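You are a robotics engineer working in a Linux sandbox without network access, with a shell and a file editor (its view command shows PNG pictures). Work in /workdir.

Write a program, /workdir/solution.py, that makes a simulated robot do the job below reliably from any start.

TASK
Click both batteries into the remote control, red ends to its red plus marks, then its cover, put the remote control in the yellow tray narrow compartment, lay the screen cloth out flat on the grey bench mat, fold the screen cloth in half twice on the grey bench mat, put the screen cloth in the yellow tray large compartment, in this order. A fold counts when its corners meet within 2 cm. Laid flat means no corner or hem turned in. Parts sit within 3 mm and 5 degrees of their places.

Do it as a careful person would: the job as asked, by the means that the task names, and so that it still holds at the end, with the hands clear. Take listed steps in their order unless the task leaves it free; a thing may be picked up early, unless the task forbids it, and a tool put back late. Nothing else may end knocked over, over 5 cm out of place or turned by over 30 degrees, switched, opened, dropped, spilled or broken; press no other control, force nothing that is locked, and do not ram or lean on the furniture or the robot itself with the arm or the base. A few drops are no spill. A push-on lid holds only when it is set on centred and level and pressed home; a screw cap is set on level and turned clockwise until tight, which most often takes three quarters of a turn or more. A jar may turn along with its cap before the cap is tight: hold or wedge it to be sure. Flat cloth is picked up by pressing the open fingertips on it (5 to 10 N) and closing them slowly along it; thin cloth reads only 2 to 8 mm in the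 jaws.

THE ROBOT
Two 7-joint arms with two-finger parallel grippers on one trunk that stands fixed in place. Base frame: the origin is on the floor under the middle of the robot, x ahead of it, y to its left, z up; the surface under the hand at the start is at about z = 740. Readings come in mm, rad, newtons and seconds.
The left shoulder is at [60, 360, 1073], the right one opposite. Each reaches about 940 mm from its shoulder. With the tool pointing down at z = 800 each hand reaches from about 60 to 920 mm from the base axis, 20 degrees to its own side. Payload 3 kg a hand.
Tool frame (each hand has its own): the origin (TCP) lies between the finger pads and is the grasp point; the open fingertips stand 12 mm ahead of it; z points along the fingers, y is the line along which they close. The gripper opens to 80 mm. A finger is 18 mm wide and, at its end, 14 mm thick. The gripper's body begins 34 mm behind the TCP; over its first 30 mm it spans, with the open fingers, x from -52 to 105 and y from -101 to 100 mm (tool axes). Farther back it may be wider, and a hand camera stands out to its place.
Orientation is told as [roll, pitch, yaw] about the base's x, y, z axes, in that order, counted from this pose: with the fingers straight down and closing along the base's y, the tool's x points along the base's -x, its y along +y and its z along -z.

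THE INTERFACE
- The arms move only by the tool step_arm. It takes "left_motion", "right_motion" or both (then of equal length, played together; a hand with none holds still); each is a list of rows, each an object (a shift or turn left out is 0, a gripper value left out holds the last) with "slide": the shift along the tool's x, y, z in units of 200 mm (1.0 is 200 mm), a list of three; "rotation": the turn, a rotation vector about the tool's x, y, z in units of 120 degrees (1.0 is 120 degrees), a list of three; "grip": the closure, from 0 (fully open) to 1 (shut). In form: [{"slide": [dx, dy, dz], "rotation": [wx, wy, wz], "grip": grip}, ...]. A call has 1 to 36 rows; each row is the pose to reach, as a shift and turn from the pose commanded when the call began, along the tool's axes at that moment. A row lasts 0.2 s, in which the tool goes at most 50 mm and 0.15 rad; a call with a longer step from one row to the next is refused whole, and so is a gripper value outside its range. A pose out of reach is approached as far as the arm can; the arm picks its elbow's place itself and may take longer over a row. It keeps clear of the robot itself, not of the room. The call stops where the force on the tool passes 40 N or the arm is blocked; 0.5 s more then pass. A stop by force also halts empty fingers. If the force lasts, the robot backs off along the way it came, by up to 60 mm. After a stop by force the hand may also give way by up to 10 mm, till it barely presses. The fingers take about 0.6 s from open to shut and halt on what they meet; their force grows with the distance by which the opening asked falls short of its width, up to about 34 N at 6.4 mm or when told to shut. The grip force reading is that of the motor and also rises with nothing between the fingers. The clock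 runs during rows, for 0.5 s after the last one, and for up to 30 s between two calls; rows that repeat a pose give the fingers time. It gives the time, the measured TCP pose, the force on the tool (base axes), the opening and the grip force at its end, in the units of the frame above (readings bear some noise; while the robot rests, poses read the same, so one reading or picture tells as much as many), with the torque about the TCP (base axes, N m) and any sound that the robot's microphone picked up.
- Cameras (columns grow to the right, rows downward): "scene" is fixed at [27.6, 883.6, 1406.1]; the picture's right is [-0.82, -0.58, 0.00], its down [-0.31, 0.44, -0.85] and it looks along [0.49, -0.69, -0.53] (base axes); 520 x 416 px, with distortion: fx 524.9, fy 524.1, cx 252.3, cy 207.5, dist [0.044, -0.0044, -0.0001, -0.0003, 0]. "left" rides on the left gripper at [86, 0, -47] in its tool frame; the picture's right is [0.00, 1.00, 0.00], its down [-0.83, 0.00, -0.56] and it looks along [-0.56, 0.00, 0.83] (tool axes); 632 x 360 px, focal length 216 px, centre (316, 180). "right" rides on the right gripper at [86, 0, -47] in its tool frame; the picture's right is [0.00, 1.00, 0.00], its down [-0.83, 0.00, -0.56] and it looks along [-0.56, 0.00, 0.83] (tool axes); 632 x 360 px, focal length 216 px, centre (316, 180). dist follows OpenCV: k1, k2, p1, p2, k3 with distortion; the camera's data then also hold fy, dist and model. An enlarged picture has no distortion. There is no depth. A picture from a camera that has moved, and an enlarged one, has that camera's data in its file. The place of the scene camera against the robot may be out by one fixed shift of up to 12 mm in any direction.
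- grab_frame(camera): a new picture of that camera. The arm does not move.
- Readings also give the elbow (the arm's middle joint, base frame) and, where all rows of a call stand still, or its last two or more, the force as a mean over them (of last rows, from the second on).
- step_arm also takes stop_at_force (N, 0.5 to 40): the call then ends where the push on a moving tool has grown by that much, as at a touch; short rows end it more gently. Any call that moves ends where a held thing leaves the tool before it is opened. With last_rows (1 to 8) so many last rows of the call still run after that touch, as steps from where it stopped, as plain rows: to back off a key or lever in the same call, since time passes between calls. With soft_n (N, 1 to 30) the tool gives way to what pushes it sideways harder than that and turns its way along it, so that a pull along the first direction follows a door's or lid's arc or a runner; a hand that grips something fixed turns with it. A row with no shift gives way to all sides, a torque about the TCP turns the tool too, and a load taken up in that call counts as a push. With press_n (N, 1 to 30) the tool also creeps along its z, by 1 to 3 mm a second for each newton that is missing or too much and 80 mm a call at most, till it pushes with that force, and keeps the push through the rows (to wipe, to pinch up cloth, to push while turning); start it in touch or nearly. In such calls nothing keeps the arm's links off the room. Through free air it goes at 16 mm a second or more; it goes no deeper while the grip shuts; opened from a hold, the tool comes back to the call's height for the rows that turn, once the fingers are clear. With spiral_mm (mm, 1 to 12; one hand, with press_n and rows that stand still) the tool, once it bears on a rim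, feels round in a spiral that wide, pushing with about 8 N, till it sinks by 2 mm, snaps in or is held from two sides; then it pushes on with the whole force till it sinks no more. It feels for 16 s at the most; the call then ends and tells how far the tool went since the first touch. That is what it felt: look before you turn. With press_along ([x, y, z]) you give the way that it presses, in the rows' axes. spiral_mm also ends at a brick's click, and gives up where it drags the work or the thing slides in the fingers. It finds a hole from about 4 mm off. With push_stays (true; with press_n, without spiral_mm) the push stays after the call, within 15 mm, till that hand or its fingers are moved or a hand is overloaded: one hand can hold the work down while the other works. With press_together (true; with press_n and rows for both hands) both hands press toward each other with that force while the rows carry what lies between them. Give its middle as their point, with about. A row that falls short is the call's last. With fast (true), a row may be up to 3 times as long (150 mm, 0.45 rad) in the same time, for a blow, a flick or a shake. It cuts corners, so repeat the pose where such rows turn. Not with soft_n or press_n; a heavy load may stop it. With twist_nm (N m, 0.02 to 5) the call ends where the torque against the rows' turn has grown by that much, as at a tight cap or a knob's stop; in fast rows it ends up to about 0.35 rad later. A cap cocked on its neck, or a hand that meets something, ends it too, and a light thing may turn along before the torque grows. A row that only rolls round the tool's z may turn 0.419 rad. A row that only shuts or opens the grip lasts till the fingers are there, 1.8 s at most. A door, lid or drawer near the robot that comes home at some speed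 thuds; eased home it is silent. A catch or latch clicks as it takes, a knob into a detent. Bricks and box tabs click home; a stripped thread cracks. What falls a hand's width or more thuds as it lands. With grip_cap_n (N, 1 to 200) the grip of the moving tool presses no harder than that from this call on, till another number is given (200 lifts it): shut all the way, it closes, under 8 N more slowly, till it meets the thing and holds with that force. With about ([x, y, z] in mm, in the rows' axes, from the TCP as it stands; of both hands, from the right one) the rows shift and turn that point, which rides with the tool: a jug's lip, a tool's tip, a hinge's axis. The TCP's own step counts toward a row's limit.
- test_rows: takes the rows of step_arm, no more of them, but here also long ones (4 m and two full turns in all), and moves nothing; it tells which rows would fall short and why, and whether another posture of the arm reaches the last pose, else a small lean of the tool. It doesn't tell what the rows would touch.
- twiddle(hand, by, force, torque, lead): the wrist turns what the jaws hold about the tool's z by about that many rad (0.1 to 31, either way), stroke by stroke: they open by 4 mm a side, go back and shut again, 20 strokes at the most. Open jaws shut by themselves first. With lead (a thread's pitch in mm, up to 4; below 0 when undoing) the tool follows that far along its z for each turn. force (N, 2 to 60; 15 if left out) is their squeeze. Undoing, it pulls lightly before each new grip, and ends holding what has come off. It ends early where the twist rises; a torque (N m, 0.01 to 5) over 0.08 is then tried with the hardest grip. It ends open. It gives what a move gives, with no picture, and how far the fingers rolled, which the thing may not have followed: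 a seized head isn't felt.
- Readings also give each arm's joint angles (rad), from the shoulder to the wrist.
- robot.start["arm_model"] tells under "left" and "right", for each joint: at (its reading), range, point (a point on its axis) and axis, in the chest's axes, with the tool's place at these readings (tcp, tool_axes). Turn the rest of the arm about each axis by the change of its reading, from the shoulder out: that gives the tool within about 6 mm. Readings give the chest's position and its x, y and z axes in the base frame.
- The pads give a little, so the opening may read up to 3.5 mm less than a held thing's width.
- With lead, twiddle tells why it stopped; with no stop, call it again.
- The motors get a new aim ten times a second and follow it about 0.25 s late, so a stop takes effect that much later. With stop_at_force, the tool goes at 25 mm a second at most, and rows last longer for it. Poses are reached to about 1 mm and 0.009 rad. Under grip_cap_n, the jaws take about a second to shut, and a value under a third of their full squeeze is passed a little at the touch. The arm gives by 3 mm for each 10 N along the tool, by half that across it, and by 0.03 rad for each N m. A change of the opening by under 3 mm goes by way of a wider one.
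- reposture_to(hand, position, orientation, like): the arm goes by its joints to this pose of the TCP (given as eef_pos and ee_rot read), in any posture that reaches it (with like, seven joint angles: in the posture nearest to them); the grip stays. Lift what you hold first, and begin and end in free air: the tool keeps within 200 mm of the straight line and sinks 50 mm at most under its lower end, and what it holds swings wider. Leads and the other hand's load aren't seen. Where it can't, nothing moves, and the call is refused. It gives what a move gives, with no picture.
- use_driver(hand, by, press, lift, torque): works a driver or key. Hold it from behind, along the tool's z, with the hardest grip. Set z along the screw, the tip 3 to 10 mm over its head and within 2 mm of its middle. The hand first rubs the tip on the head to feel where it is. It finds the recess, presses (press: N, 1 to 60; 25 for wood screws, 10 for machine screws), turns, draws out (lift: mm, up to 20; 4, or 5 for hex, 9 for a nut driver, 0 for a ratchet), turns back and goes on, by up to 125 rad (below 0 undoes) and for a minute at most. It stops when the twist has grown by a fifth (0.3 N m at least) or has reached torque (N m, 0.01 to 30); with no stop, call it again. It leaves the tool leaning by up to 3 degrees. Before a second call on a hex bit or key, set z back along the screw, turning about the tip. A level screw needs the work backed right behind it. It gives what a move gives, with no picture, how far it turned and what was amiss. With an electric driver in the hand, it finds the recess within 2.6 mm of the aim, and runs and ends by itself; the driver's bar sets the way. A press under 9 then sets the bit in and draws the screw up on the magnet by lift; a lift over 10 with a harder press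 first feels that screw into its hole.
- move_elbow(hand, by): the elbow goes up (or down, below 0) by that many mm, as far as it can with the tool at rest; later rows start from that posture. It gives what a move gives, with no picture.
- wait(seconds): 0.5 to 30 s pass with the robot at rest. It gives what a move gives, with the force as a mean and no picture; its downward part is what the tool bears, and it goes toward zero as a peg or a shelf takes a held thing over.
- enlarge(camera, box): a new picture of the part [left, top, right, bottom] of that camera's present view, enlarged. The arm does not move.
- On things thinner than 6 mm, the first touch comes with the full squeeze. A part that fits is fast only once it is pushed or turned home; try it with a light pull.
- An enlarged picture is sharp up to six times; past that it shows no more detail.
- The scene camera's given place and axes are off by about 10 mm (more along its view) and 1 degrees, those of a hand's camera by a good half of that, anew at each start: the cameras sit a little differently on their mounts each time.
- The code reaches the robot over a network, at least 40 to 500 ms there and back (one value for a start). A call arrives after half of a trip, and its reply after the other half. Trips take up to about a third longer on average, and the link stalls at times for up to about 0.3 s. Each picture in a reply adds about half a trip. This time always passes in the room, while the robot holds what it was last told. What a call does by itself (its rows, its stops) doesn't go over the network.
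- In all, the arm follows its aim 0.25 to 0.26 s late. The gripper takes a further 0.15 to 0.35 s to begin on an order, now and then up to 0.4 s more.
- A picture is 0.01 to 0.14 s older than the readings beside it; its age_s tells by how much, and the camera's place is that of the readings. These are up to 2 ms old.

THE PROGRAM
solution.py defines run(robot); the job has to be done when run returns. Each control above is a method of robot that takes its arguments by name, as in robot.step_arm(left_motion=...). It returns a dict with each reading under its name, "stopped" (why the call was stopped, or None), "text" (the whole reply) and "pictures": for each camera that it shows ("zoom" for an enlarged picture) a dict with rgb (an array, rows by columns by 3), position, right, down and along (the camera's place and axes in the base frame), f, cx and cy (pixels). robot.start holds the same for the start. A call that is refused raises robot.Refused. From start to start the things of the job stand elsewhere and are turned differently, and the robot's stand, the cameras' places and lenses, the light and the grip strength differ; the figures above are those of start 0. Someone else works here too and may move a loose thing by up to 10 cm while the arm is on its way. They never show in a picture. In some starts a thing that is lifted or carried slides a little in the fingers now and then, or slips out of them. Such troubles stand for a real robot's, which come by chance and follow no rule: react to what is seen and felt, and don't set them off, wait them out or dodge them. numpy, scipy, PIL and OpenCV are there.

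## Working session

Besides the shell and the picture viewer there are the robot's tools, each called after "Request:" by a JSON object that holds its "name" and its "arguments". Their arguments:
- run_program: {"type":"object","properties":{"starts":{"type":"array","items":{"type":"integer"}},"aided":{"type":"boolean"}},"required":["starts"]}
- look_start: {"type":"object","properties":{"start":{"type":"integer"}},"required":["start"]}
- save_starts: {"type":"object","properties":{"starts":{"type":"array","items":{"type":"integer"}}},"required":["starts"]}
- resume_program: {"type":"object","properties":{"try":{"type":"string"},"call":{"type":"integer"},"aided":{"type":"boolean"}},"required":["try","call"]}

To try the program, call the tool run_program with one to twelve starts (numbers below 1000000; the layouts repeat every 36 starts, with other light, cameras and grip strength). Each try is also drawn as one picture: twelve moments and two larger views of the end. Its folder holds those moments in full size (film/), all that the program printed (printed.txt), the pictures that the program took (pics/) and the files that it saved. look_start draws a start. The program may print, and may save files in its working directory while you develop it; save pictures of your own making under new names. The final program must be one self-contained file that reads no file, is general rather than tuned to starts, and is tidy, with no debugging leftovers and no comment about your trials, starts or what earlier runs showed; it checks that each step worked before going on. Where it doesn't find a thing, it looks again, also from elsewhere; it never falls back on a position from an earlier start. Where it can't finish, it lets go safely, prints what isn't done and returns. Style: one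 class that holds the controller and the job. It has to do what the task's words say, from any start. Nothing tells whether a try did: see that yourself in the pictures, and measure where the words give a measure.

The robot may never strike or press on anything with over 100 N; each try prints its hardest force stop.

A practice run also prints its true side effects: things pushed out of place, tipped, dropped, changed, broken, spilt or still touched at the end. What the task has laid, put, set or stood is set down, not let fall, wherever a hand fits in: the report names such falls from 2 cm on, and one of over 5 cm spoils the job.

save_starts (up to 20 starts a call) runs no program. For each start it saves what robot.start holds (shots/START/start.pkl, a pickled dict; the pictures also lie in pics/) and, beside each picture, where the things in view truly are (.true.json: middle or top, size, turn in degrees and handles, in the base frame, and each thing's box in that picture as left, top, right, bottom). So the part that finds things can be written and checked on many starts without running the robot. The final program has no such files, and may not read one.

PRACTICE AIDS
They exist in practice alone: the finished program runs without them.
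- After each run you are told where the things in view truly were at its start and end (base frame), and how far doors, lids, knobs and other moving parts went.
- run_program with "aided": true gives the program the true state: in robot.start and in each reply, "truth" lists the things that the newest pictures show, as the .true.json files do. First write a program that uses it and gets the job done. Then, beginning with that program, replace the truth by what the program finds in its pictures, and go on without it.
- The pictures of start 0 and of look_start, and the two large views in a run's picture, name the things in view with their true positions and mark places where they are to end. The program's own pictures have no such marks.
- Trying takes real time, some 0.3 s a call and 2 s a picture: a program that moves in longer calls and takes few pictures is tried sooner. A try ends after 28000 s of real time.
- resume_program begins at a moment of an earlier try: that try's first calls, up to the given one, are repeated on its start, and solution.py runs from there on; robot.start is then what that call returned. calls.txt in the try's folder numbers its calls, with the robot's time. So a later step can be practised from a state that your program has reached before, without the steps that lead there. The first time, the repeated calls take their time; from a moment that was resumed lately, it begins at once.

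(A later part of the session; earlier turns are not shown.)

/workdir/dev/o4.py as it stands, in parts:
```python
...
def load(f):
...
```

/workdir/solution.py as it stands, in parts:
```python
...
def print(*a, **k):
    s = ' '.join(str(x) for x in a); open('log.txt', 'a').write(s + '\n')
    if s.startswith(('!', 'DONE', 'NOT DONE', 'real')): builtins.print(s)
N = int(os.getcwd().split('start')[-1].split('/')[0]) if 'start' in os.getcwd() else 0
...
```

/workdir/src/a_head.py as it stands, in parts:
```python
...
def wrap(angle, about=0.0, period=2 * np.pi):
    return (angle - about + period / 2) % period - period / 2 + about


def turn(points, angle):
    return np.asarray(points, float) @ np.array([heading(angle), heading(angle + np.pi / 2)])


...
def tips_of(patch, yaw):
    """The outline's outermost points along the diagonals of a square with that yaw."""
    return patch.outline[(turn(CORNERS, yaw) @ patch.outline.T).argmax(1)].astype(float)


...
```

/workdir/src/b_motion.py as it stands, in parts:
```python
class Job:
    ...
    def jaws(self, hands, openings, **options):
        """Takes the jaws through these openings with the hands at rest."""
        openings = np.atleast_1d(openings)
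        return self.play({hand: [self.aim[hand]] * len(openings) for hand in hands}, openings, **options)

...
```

```bash
cd /workdir; cat src/c_see.py; cat src/d_remote.py
```

```text
    def sample(self, view, image, xy, z):
        """The image's values at these places on the level plane at height z; nan outside the view."""
        xy = np.asarray(xy, float)
        pixels = self.project(view, np.concatenate([xy, np.full(xy.shape[:-1] + (1,), z)], -1))
        return map_coordinates(np.float32(image), np.moveaxis(pixels[..., ::-1], -1, 0), order=1, cval=np.nan)

    def patches(self, view, mask, z, least):
        """The mask's whole patches of at least that area, as boxes on the level plane at height z, largest first."""
        contours, family = cv2.findContours(np.uint8(mask), cv2.RETR_CCOMP, cv2.CHAIN_APPROX_NONE)
        outlines = [np.float32(self.locate(view, contour[:, 0], z)) for index, contour in enumerate(contours)
                    if family[0, index, 3] < 0 and len(contour) > 12
                    and ((contour > 0) & (contour < np.array(mask.shape[::-1]) - 1)).all()]
        boxes = [box_round(outline) for outline in outlines if cv2.contourArea(outline) > least]
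        return sorted(boxes, key=lambda patch: -patch.area)

    def snap(self, layers, guess, size, z, rounds):
        """Shifts and turns a rectangle to where the (view, image) layers rise most on the way out across its sides.

        Each round gives a step in mm, how many steps it shifts, and how many it turns.
        """
        points, normals = rim_of(size, size.sum() / 60)
        centre, yaw = guess.centre, guess.yaw
        for step, shifts, turns in rounds:
            centres = centre + grid(shifts * step, shifts * step, step).reshape(-1, 1, 2)
            yaws = yaw + np.arange(-turns, turns + 1) * step / np.linalg.norm(size / 2)
            rims = [points + way * (0.7 * step + 0.3) * normals for way in (1, -1)]
            rises = np.array([[np.subtract(*(self.sample(view, image, centres + turn(rim, angle), z) for rim in rims))
                               for angle in yaws] for view, image in layers])
            scores = np.clip(np.nan_to_num(rises), -0.1, 0.25).max(0).mean(-1)
            best = np.unravel_index(scores.argmax(), scores.shape)
            centre, yaw = centres[best[1], 0], yaws[best[0]]
        return SimpleNamespace(centre=centre, yaw=yaw, size=size, z=z, score=scores.max())

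    def at_height(self, view, thing, z, new_z):
        """Moves a thing that was taken to lie at height z to the height where it really lies."""
        place = self.camera(view)[0]
        thing.centre = place[:2] + (thing.centre - place[:2]) * (place[2] - new_z) / (place[2] - z)
        thing.z = new_z
        return thing

    def height_by_size(self, view, z, ratio):
        """The height of a thing that looks `ratio` times its size when taken to lie at height z."""
        camera_z = self.camera(view)[0][2]
        return camera_z - (camera_z - z) / ratio

    @staticmethod
    def floor_at(height, floors):
        """The floor that is at about this height, else the height itself."""
        nearest = min(floors, key=lambda floor: abs(floor - height))
        return nearest if height < nearest + 4.5 else min(height, TABLE + 45)

    def spot(self, view, colour, z):
        """Roughly where the largest patch of that colour lies, though it may be partly hidden."""
        count, _, stats, middles = cv2.connectedComponentsWithStats(np.uint8(coloured(view, colour)))
        if count < 2 or stats[1:, cv2.CC_STAT_AREA].max() < 2500:
            return None
        return box(self.locate(view, middles[1 + stats[1:, cv2.CC_STAT_AREA].argmax()], z), 0.0, z)

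    def find_remote(self, view):
        """The remote control, by its label and its two red plus marks. Its yaw points from the bay to the label."""
        top = BOARD_TOP + REMOTE_SIZE[2]
        model = LABEL_PLACE - PLUS_PLACES.mean(0)
        for level in (1.05, 0.85, 1.3):
            for label in self.patches(view, view.tones.brightness > level, top, 600):
                if np.abs(label.size - LABEL_SIZE).max() > 6:
                    continue
                for yaw in (label.yaw, label.yaw + np.pi):
                    areas = [label.centre + turn(grid(9, 8, 0.4) + plus - LABEL_PLACE, yaw) for plus in PLUS_PLACES]
                    reds = [np.nan_to_num(self.sample(view, view.tones.redness, area, top)) for area in areas]
                    if not 0.015 < min(red.mean() for red in reds) <= max(red.mean() for red in reds) < 0.35:
                        continue
                    marks = np.mean([np.average(area, (0, 1), np.dstack([red, red])) for area, red in zip(areas, reds)], 0)
                    height = self.height_by_size(view, top, np.linalg.norm(label.centre - marks) / np.linalg.norm(model))
                    remote = SimpleNamespace(centre=marks, yaw=angle_of(label.centre - marks) - angle_of(model), view=view)
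                    remote.floor = self.floor_at(height - REMOTE_SIZE[2], (TABLE, TRAY_FLOOR, BOARD_TOP))
                    self.at_height(view, remote, top, remote.floor + REMOTE_SIZE[2])
                    remote.centre = remote.centre - turn(PLUS_PLACES.mean(0), remote.yaw)
                    remote.dbg = height
                    return remote
        return None

    def find_batteries(self, view, z=BOARD_TOP + BATTERY_RADIUS):
        """The batteries in view, taken to lie at height z. Their yaws point to their red ends."""
        blue, red = coloured(view, "blue"), coloured(view, "red")
        ends = self.patches(view, red, z, 90)
        found = []
        for battery in self.patches(view, cv2.morphologyEx(np.uint8(blue | red), cv2.MORPH_CLOSE, np.ones((3, 3))), z, 450):
            offsets = [turn(end.centre - battery.centre, -battery.yaw) for end in ends]
            offsets = [offset[0] for offset in offsets if np.abs(np.abs(offset) - [17, 0]).max() < 5]
            if np.abs(battery.size - BATTERY_SIZE).max() < 10 and len(offsets) == 1:
                battery.yaw += np.pi * (offsets[0] < 0)
                battery.centre = battery.centre + 0.7 * heading(battery.yaw)
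                battery.z = z
                found.append(battery)
        return found

    def find_loose_battery(self, view):
        """Of the batteries that lie in no slot, the one nearest to where the last was."""
        seated = self.remote.floor + SEATED
        loose = [battery for battery in self.find_batteries(view, seated) if self.slot_of(battery) is None]
        for battery in loose:
            height = self.height_by_size(view, seated, battery.size[0] / BATTERY_SIZE[0]) - BATTERY_RADIUS
            self.at_height(view, battery, seated, self.floor_at(height, (TABLE, BOARD_TOP)) + BATTERY_RADIUS)
        return min(loose, key=lambda battery: np.linalg.norm(battery.centre - self.battery.centre), default=None)

    def find_cover(self, view):
        for level in (0.65, 0.75, 0.55, 0.9, 0.45):
            for cover in self.patches(view, view.tones.brightness < level, BOARD_TOP + COVER_SIZE[2], 2200):
                if np.abs(cover.size - COVER_SIZE[:2] - 2).max() < 9 and cover.area > 0.88 * cover.size.prod():
                    z = (BOARD_TOP if self.board and gap_to(self.board, cover.centre) < 0 else TABLE) + COVER_SIZE[2]
                    self.at_height(view, cover, BOARD_TOP + COVER_SIZE[2], z)
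                    return self.snap([(view, view.tones.brightness)], cover, COVER_SIZE[:2], z, [(1.2, 4, 2), (0.2, 5, 4)])
        return None

    def find_board(self, view, guess):
        board = self.snap([(view, -view.tones.brightness)], guess, BOARD_SIZE, BOARD_TOP, [(6, 20, 10), (2, 3, 3), (0.7, 3, 3)])
        print('  board', board.centre.round(1), np.degrees(board.yaw).round(1), round(board.score, 2))
        return board if board.score > 0.05 else None

    def find_mat(self, views):
        """The grey mat lies square to the robot, between paler or coloured surfaces."""
        layers = [(view, view.tones.brightness + view.tones.saturation) for view in views]
        mat = self.snap(layers, box([500, 100], 0, TABLE), MAT_SIZE, TABLE, [(5, 36, 0), (2.5, 3, 0)])
        print('  mat', mat.centre.round(1), round(mat.score, 2))
        return mat if mat.score > 0.07 else None

    def find_cloth(self, view):
        """The largest orange patch on the mat."""
        for patch in self.patches(view, coloured(view, "orange"), TABLE + 2, 9000):
            if gap_to(self.mat, patch.centre) < 0:
                patch.z, patch.view = TABLE + 2, view
                return patch
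        return None

    def find_tray(self, view):
        """The tray, if all of it is in view. Its yaw points to the narrow compartment."""
        for patch in self.patches(view, coloured(view, "yellow"), TRAY_RIM, 0.7 * TRAY_SIZE.prod()):
            if np.abs(patch.size - TRAY_SIZE).max() < 12:
                across = grid(12, 80, 1.0) + [DIVIDER, 0]
                yaws = (patch.yaw, patch.yaw + np.pi)
                profiles = [np.nanmedian(self.sample(view, view.tones.brightness, patch.centre + turn(across, yaw),
                                                     TRAY_RIM - 5), 0) for yaw in yaws]
                patch.yaw, patch.z = yaws[np.argmax(np.ptp(profiles, axis=1))], TRAY_RIM
                return patch
        return None

    def view_of(self, hand, target, distance, reach, yaw=None):
        """A view from straight above, with the target a little beyond the middle and so clear of the fingers."""
        facing = self.arm_heading(hand, target)
        if self.reach_margin(hand, target) < 90 and np.linalg.norm(target[:2] - SHOULDER[hand][:2]) < 500:
            facing += 2 * YAW_MIDDLE[hand]
        yaw = facing if yaw is None else wrap(yaw, facing, np.pi)
        beside = np.r_[heading(yaw) * max(0, reach - 0.33 * distance), 0]
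        self.travel({hand: self.viewpoint(target + beside, distance, yaw)})
        return self.picture(hand, target, reach)

    def seek(self, name, finder, distance=165, reach=55):
        """Looks at a thing from close by. Where it is not at its last place, searches for it from higher up."""
        guess = getattr(self, name)
        places = [guess.centre + offset for offset in ([0, 0], [0, 170], [0, -170], [-90, 60], [90, -60], [0, 380])]
        for _ in range(12):
            target = np.r_[guess.centre, guess.z]
            found = finder(self.view_of(self.hand_for(target), target, distance, reach, guess.yaw + np.pi / 2))
            if found and np.linalg.norm(found.centre - guess.centre) < 0.08 * distance:
                setattr(self, name, found)
                return found
            while not found and places:
                target = np.r_[np.clip(places.pop(0), [340, -450], [660, 550]), guess.z]
                found = finder(self.view_of(self.hand_for(target), target, max(distance, 320), reach + 130))
            if not found:
                break
            guess = found
        raise Unfinished(f"the {name} is not to be found")

    # ---- getting ready ----

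    def calibrate(self, hand, target):
        """Finds how the hand's camera sits on its mount, from five views of a thing that shows detail."""
        facing = self.arm_heading(hand, target)
        for swing in (0.9, 0.6):
            views = []
            for yaw, pitch, distance, shift in ((0, NADIR, 260, (0, 0)), (swing, NADIR, 200, (0, 60)), (0, 0.15, 190, (0, 0)),
                                                (-swing, NADIR, 200, (0, -60)), (0, NADIR, 190, (60, 0))):
                middle = target + np.r_[turn(shift, facing + yaw), 0]
                self.travel({hand: self.viewpoint(middle, distance, facing + yaw, pitch)})
                views.append(self.picture(hand, target, 95))
            lens = self.fit_lens(views)
            print('  lens', hand, lens if lens is None else lens.round(1), getattr(self, 'debug', 0))
            if lens is not None:
                self.lens[hand] = lens
                return

    def survey(self):
        """Finds all the things of the job roughly, and calibrates both cameras on them."""
        for x, shift in ((520, 0), (600, 30), (540, -110), (430, 110)):
            targets = {"left": np.array([x, 280 + shift, TABLE]), "right": np.array([x, -200 + shift, TABLE])}
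            self.travel({hand: self.viewpoint(target, 370, 0) for hand, target in targets.items()})
            left, right = self.picture("left"), self.picture("right")
            near = self.picture("right", targets["right"], 210)
            self.mat = self.find_mat([left, right])
            self.tray = self.find_tray(left) or self.spot(left, "yellow", TRAY_RIM)
            self.cloth = self.mat and (self.find_cloth(left) or self.find_cloth(right))
            self.battery = next(iter(self.find_batteries(near)), None)
            self.board = self.battery and self.find_board(near, self.battery)
            if self.mat and self.tray and self.cloth and self.board:
                break
        else:
            raise Unfinished("the things of the job are not all to be found")
        self.calibrate("left", np.r_[self.cloth.centre, TABLE + 15])
        self.see_tray()
        self.calibrate("right", np.r_[self.board.centre, TABLE + 15])
        self.mat = self.find_mat([left, right]) or self.mat
        self.board = self.find_board(near, self.board) or self.board
        self.remote = self.find_remote(near) or self.board
        self.cover = self.find_cover(near) or self.board

    def free_place(self, size, near, yaws, hands):
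        """A place on the mat, close to `near` and within the hands' reach, with room for a thing of that size."""
        places = (self.mat.centre + grid(220, 440, 10)).reshape(-1, 2)
        reach = np.array([min(self.reach_margin(hand, place) for hand in hands) for place in places])
        scores = []
        for yaw in yaws:
            points = places[:, None] + turn(rim_of(size, 20)[0], yaw)
            room = np.min([gap_to(thing, points) for thing in (self.board, self.tray, self.cloth)]
                          + [30 - gap_to(self.mat, points)], 0).min(1)
            scores.append(np.minimum(np.minimum(room, reach), 20) - 0.02 * np.linalg.norm(places - near, axis=1))
        best = np.unravel_index(np.argmax(scores), np.shape(scores))
        return box(places[best[1]], yaws[best[0]], TABLE)

    # ---- handling rigid things ----

    def ways_to_carry(self, thing, goal):
        """Each hand's ways to take the thing to the goal, as (margin in mm, hand, half turn of the grip), best first."""
        ways = [(min(self.reach_margin(hand, [thing.centre, goal.centre]), 30 + 5 * (hand == "right"),
                     *(200 * self.wrist_margin(hand, end.centre, end.yaw + flip) - 20 for end in (thing, goal))), hand, flip)
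                for hand in HANDS for flip in (0, np.pi)]
        return sorted(ways, reverse=True)

    def tool_at(self, hand, thing, z, flip=0.0):
        return pose(thing.centre, z, self.wrist_yaw(hand, thing.centre, thing.yaw + flip))

    def grasp(self, hand, tool, width):
        """Closes the jaws at the pose. Tells whether they hold something of that width; if not, they let go."""
        self.travel({hand: raised(tool, 30)}, opening=width + 14, height=805)
        self.move({hand: tool}, step=10, stop_at_force=8)
        if np.abs(self.aim[hand] - tool)[:3].max() < 4:
            self.jaws([hand], [0, 0])
            if self.holds(hand, width):
                return True
        print('  no grasp', (self.aim[hand] - tool).round(1), self.opening(hand), extra(self.reading))
        self.let_go(hand, width + 14)
        return False

    def holds(self, hand, width):
        return -4 < self.opening(hand) - width < 2.5

    def carry(self, hand, tool, height, width):
        """Takes what the hand holds slowly to over the pose, at that height. Tells whether it is still held."""
        over = np.r_[tool[:2], height, tool[3:]]
        reached = self.move({hand: [np.r_[self.aim[hand][:2], height, self.aim[hand][3:]], over]}, step=16)
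        if not reached: print('  carry', (self.aim[hand] - over).round(2), self.opening(hand), extra(self.reading))
        return reached and self.holds(hand, width)

    def lower(self, hand, tool, start, beyond, force=5):
        """Lowers what the hand holds until it touches, and gives how far over the pose that was."""
        self.move({hand: raised(tool, start)}, step=10, stop_at_force=12)
        self.move({hand: raised(tool, -beyond)}, step=2.5, stop_at_force=force)
        print('  lower', (self.measured(hand) - tool)[:3].round(1), self.opening(hand), self.heard[-12:])
        return self.measured(hand)[2] - tool[2]

    def let_go(self, hand, opening):
        self.jaws([hand], [opening] * 2)
        self.move({hand: raised(self.aim[hand], 30)}, step=15)

    def set_down(self, hand, tool, height, width):
        if self.carry(hand, tool, height, width) or self.holds(hand, width):
            self.lower(hand, np.r_[self.aim[hand][:2], tool[2], self.aim[hand][3:]], 12, 14)
        self.let_go(hand, width + 6)

    def true_up(self, hand, tool):
        """The pose, corrected for how far the hand stands off its aim as its camera's data tell."""
        return tool - np.r_[(self.picture(hand).tool - self.aim[hand])[:2], 0, 0, 0, 0]

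    def press(self, xy, top, yaw, force):
        """Presses a part down with the shut fingertips, and gives how far over `top` it then stands."""
        hand = max(HANDS, key=lambda hand: min(self.reach_margin(hand, xy), 5 * (hand == "right")))
        tool = pose(xy, top + TIP, self.wrist_yaw(hand, xy, yaw, np.pi))
        self.travel({hand: raised(tool, 18)}, opening=0, height=805)
        self.move({hand: raised(tool, -0.35 * force)}, step=2.5, stop_at_force=force)
        over = self.measured(hand)[2] - tool[2]
        print('  press', round(over, 1), self.reading[hand + '_wrist_force'], self.heard[-12:])
        self.move({hand: raised(self.aim[hand], 25)})
        return over

    # ---- the remote control ----

    def see_remote(self):
        return self.seek("remote", self.find_remote, reach=72)

    def on_remote(self, local):
        return box(self.remote.centre + turn(local, self.remote.yaw), self.remote.yaw, self.remote.floor)

    def slot_of(self, battery):
        """The slot in which the battery lies with its red end to the plus mark, if any."""
        for index, slot in enumerate(SLOTS):
            offset = turn(battery.centre - self.on_remote(slot).centre, -self.remote.yaw)
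            if (np.abs(offset) < [4.5, 2.5]).all() and abs(wrap(battery.yaw - self.remote.yaw)) < 0.12:
                return index
        return None

    def insert_battery(self, slot, tilt):
        """Lays a loose battery in the slot, with the hand tilted away from the other slot by that angle."""
        battery = self.seek("battery", self.find_loose_battery)
        goal = self.on_remote(slot)
        width, depth = 2 * BATTERY_RADIUS, 8.5 if tilt else 7.5
        height = max(goal.z + REMOTE_SIZE[2], battery.z) + depth + 13
        margin, hand, flip = self.ways_to_carry(battery, goal)[0]
        direct = margin > -15
        if not direct:
            hands = [max(HANDS, key=lambda hand: self.reach_margin(hand, end.centre)) for end in (battery, goal)]
            goal = self.free_place(np.array([60.0, 60.0]), battery.centre, [goal.yaw + np.pi / 2], hands)
            margin, hand, flip = self.ways_to_carry(battery, goal)[0]
        print(' battery', battery.centre.round(), battery.z, hand, round(margin), direct)
        grip = self.tool_at(hand, battery, battery.z + depth, flip)
        if not self.grasp(hand, grip, width):
            return
        if not direct:
            self.battery = goal
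            return self.set_down(hand, self.tool_at(hand, goal, goal.z + BATTERY_RADIUS + depth, flip), height, width)
        tool = self.tool_at(hand, goal, goal.z + SEATED + 4.5, flip)
        tool[3] = -tilt * np.sign(slot[1]) * np.cos(flip)
        tool[:3] -= axes_of(tool)[:, 2] * depth
        if self.carry(hand, tool, height, width) and -2.5 < self.lower(hand, self.true_up(hand, tool), 12, 5) < 9:
            return self.let_go(hand, width + 6)
        self.set_down(hand, grip, height, width)

    def fit_batteries(self):
        pressed = set()
        for _ in range(16):
            remote = self.see_remote()
            filled = {self.slot_of(battery) for battery in self.find_batteries(remote.view, remote.floor + SEATED)} - {None}
            pressed &= filled
            if len(pressed) == len(SLOTS):
                return
            if filled - pressed:
                index = min(filled - pressed)
                top = remote.floor + SEATED + BATTERY_RADIUS
                if self.press(self.on_remote(SLOTS[index]).centre, top, remote.yaw, 20) < 1.2:
                    pressed.add(index)
            else:
                outward = [np.linalg.norm(self.on_remote(slot * [1, 11]).centre - self.cloth.centre) for slot in SLOTS]
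                index = min({0, 1} - filled, key=outward.__getitem__)
                self.insert_battery(SLOTS[index], 0.35 * len(filled))
        raise Unfinished("the batteries do not click in")

    def fit_cover(self):
        width = COVER_SIZE[1]
        for _ in range(7):
            cover = self.seek("cover", self.find_cover)
            remote = self.see_remote()
            goal = self.on_remote(BAY)
            cover.yaw = wrap(cover.yaw, goal.yaw, np.pi)
            _, hand, flip = self.ways_to_carry(cover, goal)[0]
            grip = self.tool_at(hand, cover, cover.z - 1, flip)
            if not self.grasp(hand, grip, width):
                continue
            tool = self.tool_at(hand, goal, remote.z - 1, flip)
            if self.carry(hand, tool, tool[2] + 25, width):
                tool = self.true_up(hand, tool)
                for nudge in ([0, 0], [-1.2, 0], [-0.4, 1.0], [-0.4, -1.0], [1.0, 0]):
                    over = self.lower(hand, tool + np.r_[turn(nudge, goal.yaw), 0, 0, 0, 0], 23, 6, force=7)
                    if over < 7 or not self.holds(hand, width):
                        break
                    self.move({hand: raised(self.aim[hand], 4)})
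                if -3 < over < 7:
                    self.let_go(hand, width + 12)
                    self.see_remote()
                    if abs(self.press(self.on_remote(BAY).centre, remote.z, remote.yaw, 25)) < 1.8:
                        return
                    continue
            self.set_down(hand, grip, tool[2] + 25, width)
        raise Unfinished("the cover does not click on")

    def see_tray(self):
        return self.seek("tray", self.find_tray, distance=400, reach=170)

    def in_tray(self, along):
        return box(self.tray.centre + along * heading(self.tray.yaw), self.tray.yaw + np.pi / 2, TRAY_FLOOR)

    def move_remote(self, goal):
        """Sets the remote control down at the goal, either way round, or as far on the way as one hand can."""
        remote, width = self.remote, REMOTE_SIZE[1]
        goals = [box(goal.centre, goal.yaw + end, goal.z) for end in (0, np.pi)]
        (margin, hand, flip), goal = max(((self.ways_to_carry(remote, goal)[0], goal) for goal in goals), key=lambda way: way[0][0])
        if margin < -15:
            goal = self.free_place(REMOTE_SIZE[:2] + [0, 50], goal.centre, [0, np.pi / 4, np.pi / 2, -np.pi / 4], HANDS)
            goals = [box(goal.centre, goal.yaw + end, goal.z) for end in (0, np.pi)]
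            (margin, hand, flip), goal = max(((self.ways_to_carry(remote, goal)[0], goal) for goal in goals), key=lambda way: way[0][0])
        print(' remote', remote.centre.round(), remote.floor, goal.centre.round(), hand, round(margin))
        rise = REMOTE_SIZE[2] - 3
        if self.grasp(hand, self.tool_at(hand, remote, remote.floor + rise, flip), width):
            self.set_down(hand, self.tool_at(hand, goal, goal.z + rise, flip), TABLE + 54 + rise, width)
            self.remote = box(self.aim[hand], goal.yaw, goal.z + REMOTE_SIZE[2])

    def stow_remote(self):
        for _ in range(8):
            self.see_tray()
            remote, goal = self.see_remote(), self.in_tray(NARROW)
            offset = turn(remote.centre - goal.centre, -goal.yaw)
            print('  offset', offset.round(1), remote.dbg)
            if (np.abs(offset) < 20).all() and abs(wrap(remote.yaw - goal.yaw, 0, np.pi)) < 0.2 and remote.floor < TRAY_FLOOR + 6:
                return
            self.move_remote(goal)
        raise Unfinished("the remote control does not go into the tray")
```

```bash
cd /workdir; for f in dev/build.sh dev/rec.py dev/cx.py dev/k1.py dev/kk.py dev/p1.py dev/t6.py dev/ld.py dev/tile.py dev/plan.py dev/lay.py; do echo "## $f"; cat $f; done
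```

```text
## dev/build.sh
#!/bin/bash
# build.sh tN : experiment build; all prints go to log.txt, only lines starting with '!' are printed
cd /workdir; { cat src/*.py dev/rec.py dev/cx.py; cat <<'P'
import builtins, os
def print(*a, **k):
    s = ' '.join(str(x) for x in a); open('log.txt', 'a').write(s + '\n')
    if s.startswith(('!', 'DONE', 'NOT DONE', 'real')): builtins.print(s)
N = int(os.getcwd().split('start')[-1].split('/')[0]) if 'start' in os.getcwd() else 0
P
for f in "$@"; do cat dev/$f.py; done; } > solution.py; python3 -m py_compile solution.py
## dev/rec.py

import pickle, time
class Rec:
    def __init__(s, robot): s._r = robot; s.start = robot.start; s.Refused = robot.Refused; s.log = [('start', {}, robot.start)]; s.truth = {}; s.note(robot.start)
    def note(s, r):
        for n in {t['name'] for t in r.get('truth', [])}: s.truth[n] = [t for t in r['truth'] if t['name'] == n]
    def __getattr__(s, n):
        f = getattr(s._r, n)
        def g(**kw):
            t = time.time(); r = f(**kw); r['real'] = time.time() - t; s.log.append((n, kw, r)); s.note(r); return r
        return g
    def dump(s): pickle.dump(s.log, open('log.pkl', 'wb'))
def extra(r):
    return [l[:160] for l in r['text'].split('\n') if not any(l.startswith(k) for k in ('left_', 'right_', 'chest', 'time_s', 'right joints', 'left joints'))]
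## dev/cx.py

def cloth_truth(j, tag=''):
    c = j.robot.truth['screen cloth'][0]; K = np.array(c['own_corners'])
    gap = max(np.linalg.norm(a - b) for a in K for b in K)
    print('!', tag, 'gap %.0f' % gap, K.astype(int).tolist(), 'top', c['top_z'], 'open', c['lies_open'])
    return K
def scene(j, centre, half=220):
    if not hasattr(j, 'sc'): j.sc = j.robot.grab_frame(camera='scene')['pictures']['scene']
    p = j.sc; q = np.array([p['right'], p['down'], p['along']]) @ (np.array(centre) - p['position'])
    u = q[:2] / q[2] * p['f'] + [p['cx'], p['cy']]; w = half / q[2] * p['f']
    j.robot.enlarge(camera='scene', box=[int(max(0, u[0] - w)), int(max(0, u[1] - w * .8)), int(min(520, u[0] + w)), int(min(416, u[1] + w * .8))])
def eye(j, h='left'): j.robot.enlarge(camera=h, box=[176, 190, 456, 348])
def show(j, h, tag=''):
    r = j.reading; print('!', tag, h[0], r[h + '_eef_pos'], r[h + '_ee_rot'], 'F', r[h + '_wrist_force'], 'M', r[h + '_moment'], 'open', r[h + '_opening'], r[h + '_grip_force'], extra(r))
def resumed(robot):
    robot = Rec(robot)
    if 'left_eef_pos' not in robot.start: robot.start = robot.wait(seconds=0.5)
    return Job(robot)
def variant(tag):
    for k in range(99):
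        try: os.mkdir(f'/workdir/var/{tag}_{k}'); return k
        except FileExistsError: pass
def scoop_pose(inner, yaw, side, W, h):
    roll = side * np.arcsin(h / (max(W, 30) + 14)); t = pose(inner, 0, yaw, 0, roll); A = axes_of(t)
    t[:2] -= (A @ [0, side * W / 2, TIP])[:2]
    t[2] = TABLE + 0.2 - (A @ [0, -side * (W / 2 + 14), TIP])[2]
    return t
## dev/k1.py
L0 = [(175, 930, 30), (175, 900, 30), (115, 865, 20), (0, 762, 20)]
L1 = [(235, 928, 30), (0, 762, 20)]
L2 = [(205, 928, 30), (150, 880, 20), (0, 762, 20)]
V = dict(flat=0.93, slack=15, stretch1=1.0, stretch2=1.0, lay1=L0, lay2=L0, bias1=-3, inset=30, W1=44, bias2=0, spine=12, hem=1, W2=56,
         along=0, W3=60, out=8, h3=3.5, rest=36, lift=826)
V.update([{}, dict(inset=18, lift=935), dict(inset=18, stretch1=1.02, lay2=L2), dict(stretch1=1.03, stretch2=1.03, lift=935), dict(inset=18, lay1=L1, lay2=L1), dict(inset=18, stretch1=1.015, lay1=L2, lay2=L2, flat=0.952, lift=860)][N // 36 % 6])
## dev/kk.py
def gaps(j, tag):
    K = np.array(j.robot.truth['screen cloth'][0]['own_corners'])[:, :2]; yaw = wrap(j.cloth.yaw, 0, np.pi / 2)
    L = turn(K - K[0], -yaw).round().astype(int); f = lambda d: '(%d %d)' % tuple(d)
    if tag == 'strip': print('!', tag, 'bottom-top near', f(L[3]), 'far', f(L[2] - L[1]), 'size', j.cloth.size.round())
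    elif tag != 'flat': print('!', tag, *map(f, L[1:]), 'max', round(max(np.linalg.norm(a - b) for a in K for b in K)), 'size', j.cloth.size.round())
    views[tag] = (j.cloth, K, j.lens)
views = {}
def run(robot):
    t0 = time.time(); robot = Rec(robot); j = Job(robot)
    try:
        j.survey(); room, site = j.cloth_site(j.board); print(' site', round(room), site.centre.round(), round(np.degrees(site.yaw)))
        c = j.lay_flat(site); gaps(j, 'flat')
        j.first_fold(c); c = j.see_cloth(CLOTH_SIDE * 0.6); gaps(j, 'strip')
        j.second_fold(c); c = j.see_cloth(CLOTH_SIDE * 0.6); gaps(j, 'quarter')
        j.stow_cloth(c); j.cloth = j.in_tray(LARGE); c = j.see_cloth(CLOTH_SIDE * 0.6); gaps(j, 'tray'); print('DONE', turn(c.centre - j.in_tray(LARGE).centre, -j.tray.yaw).round(), round(time.time() - t0))
    except Unfinished as e: print('NOT DONE', e)
    pickle.dump(views, open('views.pkl', 'wb'))
## dev/p1.py
V = dict(flat=0.93, slack=15)
def run(robot):
    robot = Rec(robot); j = Job(robot); rng = np.random.default_rng(N)
    j.survey(); room, site = j.cloth_site(j.board); c = j.lay_flat(site)
    yaw = wrap(c.yaw, 0, np.pi / 2); tips = tips_of(c, yaw); far, near = tips[:2].mean(0), tips[2:].mean(0)
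    yaw, middle = angle_of(far - near), (far + near) / 2; H = list(HANDS); W = 48; mode = N // 36 % 4
    def K():
        robot.grab_frame(camera='left'); return turn(np.array(robot.truth['screen cloth'][0]['own_corners'])[:, :2], -yaw)
    f = lambda key, k=None: ' '.join('%.*f' % (2 if 'mom' in key else 1, j.reading[h + key] if k is None else j.reading[h + key][k]) for h in H)
    for cycle in range(10):
        F = (5, 10)[cycle % 2]
        tools = {h: pose(middle + s * (140 + rng.uniform(-3, 3)) * heading(yaw), CLOTH_TOUCH, yaw + rng.uniform(-.05, .05)) for h, s in zip(H, (1, -1))}
        j.travel({h: raised(t, 35) for h, t in tools.items()}, opening=W, height=790); z0 = j.measured('left')[2] - j.aim['left'][2]; K0 = K()
        j.move({h: raised(t, 2) for h, t in tools.items()}, step=12); j.jaws(H, [W] * 4, press_n=F, grip_cap_n=30 if mode > 1 else 200)
        a = f"F{F} dz {z0:.1f} Fz {f('_wrist_force', 2)} Mx {f('_moment', 0)} roll {f('_ee_rot', 0) and [j.reading[h + '_ee_rot'][0] for h in H]}"; t0 = j.reading['time_s']
        if mode == 0: j.jaws(H, [39, 30, 21, 12, 0, 0, 0, 0], press_n=F)
        if mode == 1: j.jaws(H, [39, 30, 21, 12, 0, 0])
        if mode == 2: j.jaws(H, [0, 0])
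        if mode == 3: j.jaws(H, [0] * 8, press_n=F)
        b = f"t {j.reading['time_s'] - t0:.1f} Fz {f('_wrist_force', 2)} open {f('_opening')} grip {f('_grip_force')} {extra(j.reading)}"; D = (K() - K0)[:, 1]
        print(a, '|', b, '| far %d %d near %d %d' % (D[1], D[2], D[0], D[3]))
        j.jaws(H, [12, 24, 36, W, W + 4, W + 4], press_n=6); j.move({h: raised(j.aim[h], 30) for h in H})
## dev/t6.py
def run(robot):
    t0 = time.time(); robot = Rec(robot); j = Job(robot)
    try:
        j.survey(); j.fit_batteries(); j.fit_cover(); j.stow_remote(); print('DONE')
    except Unfinished as e: print('NOT DONE', e)
    print('real', round(time.time() - t0))
## dev/ld.py
import sys, pickle, glob, numpy as np, cv2
src=''.join(open(f).read() for f in sorted(glob.glob('/workdir/src/*.py')))
exec(src.split('\ndef run(robot)')[0])
def mk():
    st=pickle.load(open('/workdir/shots/0/start.pkl','rb'))
    return Job(SimpleNamespace(start=st))
def sheet(ims,cols,scale=1,name='/workdir/v/a.png'):
    ims=[cv2.resize(np.dstack([i]*3) if i.ndim==2 else i,None,fx=scale,fy=scale,interpolation=cv2.INTER_AREA) for i in ims]
    h=max(i.shape[0] for i in ims); w=max(i.shape[1] for i in ims); rows=-(-len(ims)//cols)
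    S=np.zeros((rows*h,cols*w,3),np.uint8)
    for k,i in enumerate(ims): S[k//cols*h:k//cols*h+i.shape[0],k%cols*w:k%cols*w+i.shape[1]]=i
    cv2.imwrite(name,S[:,:,::-1])
import json
def view_from(png, hand):
    d=json.load(open(png[:-3]+'json')); v=SimpleNamespace(hand=hand)
    axes=np.array([d['right'],d['down'],d['along']]).T@CAMERA_AXES.T
    v.tool=np.r_[np.array(d['position'])-axes@CAMERA_PLACE,Rotation.from_matrix(axes@TOOL_DOWN).as_euler('xyz')]
    v.rgb=cv2.imread(png)[:,:,::-1].copy(); v.focal=d['f']; v.centre=np.array([d['cx'],d['cy']])-.5; v.tones=tones_of(v.rgb); return v
## dev/tile.py
import cv2,glob,numpy as np,sys,os
# tile.py run pattern cols [scale] [from] [to]
run=sorted(glob.glob('/workdir/runs/%s*'%sys.argv[1]))[-1] if sys.argv[1]!='last' else sorted(glob.glob('/workdir/runs/*'))[-1]
f=sorted(glob.glob(run+'/'+sys.argv[2])); cols=int(sys.argv[3]); sc=float(sys.argv[4]) if len(sys.argv)>4 else 1
if len(sys.argv)>5: f=f[int(sys.argv[5]):int(sys.argv[6]) if len(sys.argv)>6 else None]
print(run,[os.path.basename(x) for x in f])
im=[cv2.imread(x) for x in f]
H=max(i.shape[0] for i in im); W=max(i.shape[1] for i in im)
out=[]
for i,x in zip(im,f):
    o=np.zeros((H,W,3),np.uint8); o[:i.shape[0],:i.shape[1]]=i
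    o=cv2.resize(o,None,fx=sc,fy=sc,interpolation=cv2.INTER_AREA if sc<1 else cv2.INTER_CUBIC)
    cv2.putText(o,os.path.basename(x)[:-4],(3,14),0,0.5,(0,255,255),1); out.append(o)
while len(out)%cols: out.append(out[0]*0)
cv2.imwrite('/workdir/v/a.png',np.vstack([np.hstack(out[i:i+cols]) for i in range(0,len(out),cols)]))
## dev/plan.py
import sys; sys.path.insert(0,'/workdir/dev')
from lay import *
import cv2
ims=[]
for s in range(36):
    th=layout(s); im=np.full((150,330,3),255,np.uint8); P=lambda q:np.int32(np.c_[(750-np.array(q)[:,1])/4.2,(800-np.array(q)[:,0])/4.2])
    m=th['grey bench mat']; cv2.fillPoly(im,[P(rect(m['top'],m['size'],0))],(190,190,190))
    for n,t in th.items():
        if 'compartment' in n or 'mat' in n: continue
        col={'yellow tray':(0,200,230),'remote board':(230,230,230),'screen cloth':(0,120,255),'remote control':(0,0,0)}.get(n,(200,0,0))
        if 'own_corners' in t: q=t['own_corners']
        elif 'corners' in t: q=t['corners']
        elif 'size' in t and 'centre' in t: q=rect(t['centre'],t['size'],t.get('yaw',0))
        else: continue
        cv2.polylines(im,[P(q)],True,col if n!='remote board' else (0,120,0),1)
    b=best(th,324); cv2.polylines(im,[P(rect(b[1],[324,324],b[2]))],True,(0,0,255),1)
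    cv2.putText(im,f'{s}: {b[0]}',(3,12),0,0.45,(0,0,0),1); ims.append(im)
cv2.imwrite('/workdir/v/a.png',np.vstack([np.hstack(ims[i:i+5]+[ims[0]*0]*(5-len(ims[i:i+5]))) for i in range(0,36,5)]))
## dev/lay.py
import json, numpy as np
def layout(s):
    th={}
    for c in ['scene','left','right']:
        for t in json.load(open(f'/workdir/shots/{s}/pics/000_{c}.true.json'))['things']: th.setdefault(t['name'],t)
    if 'yellow tray' not in th:
        n=th['yellow tray narrow compartment']; a=np.radians(n['yaw'])
        th['yellow tray']=dict(centre=list(np.array(n['top'])-109*np.array([-np.sin(a),np.cos(a),0])),yaw=n['yaw'],size=[215,310,25])
    return th
def rect(c,size,yaw):
    a=np.radians(yaw); R=np.array([[np.cos(a),-np.sin(a)],[np.sin(a),np.cos(a)]])
    return np.array(c[:2])+(np.array([[1,1],[-1,1],[-1,-1],[1,-1]])*np.array(size[:2])/2)@R.T
def best(th,size=330,use=('yellow tray','remote board')):
    m=th['grey bench mat']; M=rect(m['top'],m['size'],0)
    X,Y=np.meshgrid(np.arange(380,640,4.),np.arange(-200,320,4.)); C=np.dstack([X,Y]).reshape(-1,2); out=(-1e9,)
    for yaw in range(-24,25,2):
        S=rect([0,0],[size,size],yaw)
        cl=np.minimum((C+S.min(0)-M.min(0)).min(1),(M.max(0)-C-S.max(0)).min(1))
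        for n in use:
            t=th[n]; T=rect(t['centre'],t['size'],t['yaw']); sep=[]
            for a in (yaw,yaw+90,t['yaw'],t['yaw']+90):
                u=np.array([np.cos(np.radians(a)),np.sin(np.radians(a))])
                sep+= [C@u+(S@u).min()-(T@u).max(),(T@u).min()-C@u-(S@u).max()]
            cl=np.minimum(cl,np.max(sep,0))
        i=cl.argmax()
        if cl[i]>out[0]: out=(round(cl[i]),C[i].tolist(),yaw)
    return out
if __name__=='__main__':
    for s in range(36):
        th=layout(s); K=np.array(th['screen cloth']['own_corners']); d=K[1]-K[0]+K[2]-K[3]
        print(s,best(th),'cloth yaw',round(np.degrees(np.arctan2(d[1],d[0]))),th['screen cloth']['centre'][:2], 'board',th['remote board']['centre'][:2])
```

```bash
cd /workdir; for d in runs/040_*; do echo "## $d"; grep -E "^!|strip|laid|carried|DONE" $d/log.txt | cut -c1-150; done | head -150
```

```text
## runs/040_start107
!  pinch 2.1/41 2.6/40
  laid [2.4, 2.6] []
! strip bottom-top near (6 10) far (5 3) size [320. 158.]
  strip [320.2 158.2] middle width 162.7 hem bow 7.7
!  pinch 3.5/42 2.1/41
  laid [3.3, 2.1] []
! quarter (16 0) (5 4) (4 10) max 16 size [161. 165.]
!  pinch 7.9/35
  carried 4.1 []
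! tray (28 -20) (8 -5) (8 0) max 34 size [167. 162.]
DONE [ -1. -17.] 356
## runs/040_start124
!  pinch 2.5/18 8.3/4
!  again 2.0/34 2.9/4
  laid [2.0, 2.9] []
! strip bottom-top near (7 12) far (2 9) size [319. 159.]
  strip [318.7 159.1] middle width 160.6 hem bow -0.4
!  pinch 5.0/9 1.8/30
!  again 3.5/34 2.1/34
  laid [3.6, 2.1] []
! quarter (3 8) (15 90) (-24 70) max 91 size [182. 176.]
!  pinch 3.5/34
  carried 3.5 []
! tray (34 59) (-8 78) (-10 48) max 79 size [187. 163.]
DONE [ -2. -13.] 438
## runs/040_start143
!  pinch 2.2/14 8.4/25
!  again 2.3/33 0.1/26
NOT DONE the cloth is not to be found
## runs/040_start16
!  pinch 2.3/14 1.9/14
!  again 2.6/9 2.1/11
  laid [2.6, 2.2] []
! strip bottom-top near (23 -24) far (22 3) size [327. 166.]
  strip [326.7 165.9] middle width 175.0 hem bow 14.2
!  pinch 7.5/2 2.5/17
!  again 4.0/20 2.3/20
  laid [3.8, 2.3] []
! quarter (91 -26) (43 -51) (40 -64) max 95 size [191. 184.]
!  pinch 5.8/12
!  again 6.5/7
  carried 4.0 []
! tray (88 -43) (29 -49) (30 -65) max 98 size [194. 177.]
DONE [-12. -16.] 434
## runs/040_start160
!  pinch 2.7/8 2.7/15
!  again 2.1/11 3.0/8
  laid [2.1, 3.0] []
! strip bottom-top near (13 6) far (10 5) size [319. 157.]
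  strip [319.3 156.9] middle width 159.8 hem bow 9.3
!  pinch 8.5/18 2.5/9
!  again 7.6/21 2.0/22
  laid [2.5, 1.9] []
! quarter (33 -52) (-3 84) (-6 138) max 194 size [239. 180.]
!  pinch 6.2/5
!  again 3.7/22
  carried 3.6 []
! tray (35 -79) (16 153) (105 237) max 324 size [315. 188.]
DONE [  4. -75.] 437
## runs/040_start179
!  pinch 2.6/24 2.6/23
  laid [2.6, 2.6] []
! strip bottom-top near (8 9) far (8 1) size [321. 157.]
  strip [321.4 156.9] middle width 161.3 hem bow 10.6
!  pinch 7.9/24 2.3/22
  laid [4.7, 2.2] []
! quarter (21 -2) (12 -1) (8 8) max 21 size [164. 161.]
!  pinch 8.1/15
  carried 5.1 []
! tray (20 -7) (11 2) (6 13) max 24 size [168. 164.]
DONE [ -5. -11.] 346
## runs/040_start196
!  pinch 2.4/20 2.3/44
  laid [2.4, 2.3] []
! strip bottom-top near (7 6) far (4 2) size [321. 157.]
  strip [320.8 156.8] middle width 160.5 hem bow 8.0
!  pinch 4.5/13 2.1/45
!  again 4.4/14 2.7/8
  laid [4.4, 2.8] []
! quarter (11 -7) (10 -4) (6 5) max 13 size [163. 164.]
!  pinch 7.6/33
  carried 5.3 []
! tray (26 -19) (14 -11) (8 -1) max 32 size [162. 167.]
DONE [-1. -4.] 449
## runs/040_start215
!  pinch 2.3/22 2.6/36
  laid [2.2, 2.6] []
! strip bottom-top near (5 9) far (5 -1) size [321. 159.]
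  strip [321.3 159. ] middle width 163.0 hem bow 8.2
!  pinch 8.7/28 1.7/36
  laid [7.8, 1.7] []
! quarter (19 21) (2 13) (20 3) max 28 size [163. 161.]
!  pinch 8.0/10
!  again 6.4/21
  carried 3.6 []
! tray (24 5) (3 9) (21 3) max 24 size [166. 161.]
DONE [-0. -4.] 466
## runs/040_start35
!  pinch 2.4/40 0.0/31
NOT DONE the cloth is not to be found
## runs/040_start52
!  pinch 2.2/20 0.0/11
!  again 2.8/11 0.0/1
NOT DONE the cloth is not to be found
## runs/040_start71
!  pinch 2.7/19 2.6/15
  laid [2.7, 2.7] []
! strip bottom-top near (7 12) far (3 -1) size [318. 158.]
  strip [318.2 157.8] middle width 161.2 hem bow 6.9
!  pinch 8.4/9 6.8/4
!  again 7.6/8 3.9/6
  laid [7.1, 3.1] []
! quarter (5 12) (1 2) (20 3) max 20 size [162. 161.]
!  pinch 4.5/22
  carried 3.8 []
! tray (41 48) (-4 -1) (18 0) max 67 size [167. 153.]
DONE [ -1. -16.] 432
## runs/040_start88
!  pinch 2.6/20 2.6/16
  laid [2.3, 2.8] []
! strip bottom-top near (4 9) far (5 2) size [317. 158.]
  strip [317.4 158.3] middle width 162.3 hem bow 9.2
!  pinch 11.0/19 7.4/4
!  again 11.0/19 2.1/20
  laid [4.5, 2.1] []
! quarter (14 15) (15 -4) (30 -3) max 30 size [161. 157.]
!  pinch 8.0/12
!  again 8.5/6
  carried 4.0 []
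! tray (28 -3) (9 -4) (25 -4) max 28 size [162. 168.]
DONE [  2. -12.] 440
```

```bash
cd /workdir; tail -32 runs/040_start107/calls.txt | cut -c1-120; cat dev/s2.py; cat > /tmp/a.py <<'E'
import sys; sys.path.insert(0,'/workdir/dev')
from ld import *
for d in sorted(glob.glob('/workdir/runs/040_*')):
    try: v=pickle.load(open(d+'/views.pkl','rb'))
    except Exception as e: continue
    if 'flat' not in v: continue
    c,K,lens=v['flat']; yaw=wrap(c.yaw,0,np.pi/2); tips=tips_of(c,yaw); T=K[[2,1,3,0]]
    far,near=tips[:2].mean(0),tips[2:].mean(0); tf,tn=T[:2].mean(0),T[2:].mean(0)
    print(d[-8:], turn(tips-T,-yaw).round().astype(int).tolist(), 'far/near y err',turn(far-tf,-yaw)[1].round(1),turn(near-tn,-yaw)[1].round(1), 'sides',[round(np.linalg.norm(K[i]-K[(i+1)%4])) for i in range(4)],'diag',round(np.linalg.norm(K[0]-K[2])),round(np.linalg.norm(K[1]-K[3])))
E
python3 /tmp/a.py
```

```text
81 134.5 s step_arm
82 138.0 s step_arm
83 139.0 s step_arm
84 139.2 s enlarge
85 142.7 s step_arm
86 143.9 s step_arm
87 145.7 s step_arm
88 151.3 s step_arm
89 152.6 s step_arm
90 154.5 s step_arm
91 156.0 s step_arm
92 158.6 s step_arm
93 160.1 s step_arm
94 161.3 s step_arm
95 164.7 s step_arm
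96 166.5 s step_arm
97 166.7 s enlarge
98 170.0 s step_arm
99 171.4 s step_arm
100 172.7 s step_arm
101 173.9 s step_arm
102 176.3 s step_arm
103 178.4 s step_arm
104 182.5 s step_arm
105 183.7 s step_arm
106 185.2 s step_arm
107 186.6 s step_arm
108 187.7 s step_arm
109 188.7 s step_arm
110 189.6 s step_arm
111 191.4 s step_arm
112 191.6 s enlarge
def run(robot):
    j = resumed(robot); h = 'left'; yaw = 0; side = -1
    W, hh, F = 60, 3.5, 8
    j.view_of(h, np.array([510, 80, 750.]), 250, 110, 0); cloth_truth(j, 'before')
    inner = np.array([505, 170.0 - W])
    t = scoop_pose(inner, yaw, side, W, hh)
    j.travel({h: raised(t, 30)}, opening=W)
    j.move({h: raised(t, 4)}, step=10); j.jaws([h], [W] * 4, press_n=F); show(j, h, 'touch'); eye(j)
    Ws = np.linspace(W, 8, 9)[1:]
    for part in (Ws[:4],):
        dz = j.aim[h][2] - t[2]
        j.play({h: [raised(scoop_pose(inner, yaw, side, w, hh), dz) for w in part]}, part, press_n=F); show(j, h, 'half'); eye(j); t = scoop_pose(inner, yaw, side, part[-1], hh)
    dz = j.aim[h][2] - t[2]
    j.play({h: [raised(scoop_pose(inner, yaw, side, w, hh), dz) for w in list(Ws[4:]) + [8, 8]]}, list(Ws[4:]) + [0, 0], press_n=F); show(j, h, 'shut'); eye(j); cloth_truth(j, 'shut')
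    top = j.aim[h].copy(); top[3] = 0
    j.move({h: raised(top, 70) + [0, 30, 0, 0, 0, 0]}, step=15); show(j, h, 'up'); scene(j, (500, 110, 780), 150); cloth_truth(j, 'up')
    T = np.array([438, 446]); a = np.radians(3); u = heading(a + np.pi / 2); f = lambda s, z: pose(T + u * s, z, yaw + a)
    j.move({h: [f(-170, 826), f(-40, 826)]}, step=20); scene(j, (440, 380, 780)); cloth_truth(j, 'rim')
    j.move({h: [f(10, 810), f(36, 763)]}, step=15); scene(j, (440, 446, 780)); cloth_truth(j, 'laid')
    j.play({h: [f(36 + (w - 8) / 2, 763) for w in (20, 32, 44, 44)]}, [20, 32, 44, 44]); j.move({h: raised(j.aim[h], 80)})
    j.view_of(h, np.r_[T, 750], 300, 130, 0); cloth_truth(j, 'end')
start107 [[-2, 1], [-2, 1], [2, 1], [2, 3]] far/near y err 1.0 2.1 sides [322, 314, 322, 313] diag 455 444
start124 [[-1, 0], [0, 2], [1, -1], [1, 1]] far/near y err 0.8 0.1 sides [322, 314, 321, 318] diag 453 448
start143 [[0, 0], [-1, 1], [1, 0], [3, 2]] far/near y err 0.5 1.1 sides [323, 318, 319, 314] diag 456 445
_start16 [[-3, 1], [-2, 3], [-1, -2], [1, 1]] far/near y err 2.1 -0.1 sides [322, 314, 322, 318] diag 454 448
start160 [[-3, -2], [-1, 1], [2, 0], [3, 2]] far/near y err -0.3 1.0 sides [322, 314, 322, 317] diag 455 447
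start179 [[-1, -1], [-3, -1], [0, 1], [-1, 0]] far/near y err -1.0 0.3 sides [322, 314, 322, 315] diag 455 445
start196 [[1, -1], [-2, 1], [2, 1], [3, 3]] far/near y err 0.3 2.0 sides [323, 314, 322, 322] diag 457 449
start215 [[-1, 0], [-3, 1], [0, 0], [2, 1]] far/near y err 0.5 0.6 sides [321, 313, 323, 322] diag 456 449
_start35 [[-2, -1], [-1, 2], [0, 0], [1, 1]] far/near y err 0.6 0.6 sides [324, 313, 322, 313] diag 455 444
_start52 [[-2, 0], [-1, 2], [-1, -1], [-1, 1]] far/near y err 1.1 0.2 sides [322, 315, 321, 317] diag 455 447
_start71 [[-1, -1], [-1, 1], [2, -1], [4, 3]] far/near y err 0.2 1.0 sides [322, 320, 321, 314] diag 456 446
_start88 [[0, -1], [-1, 2], [3, 0], [4, 4]] far/near y err 0.5 2.4 sides [322, 314, 322, 316] diag 454 447
```

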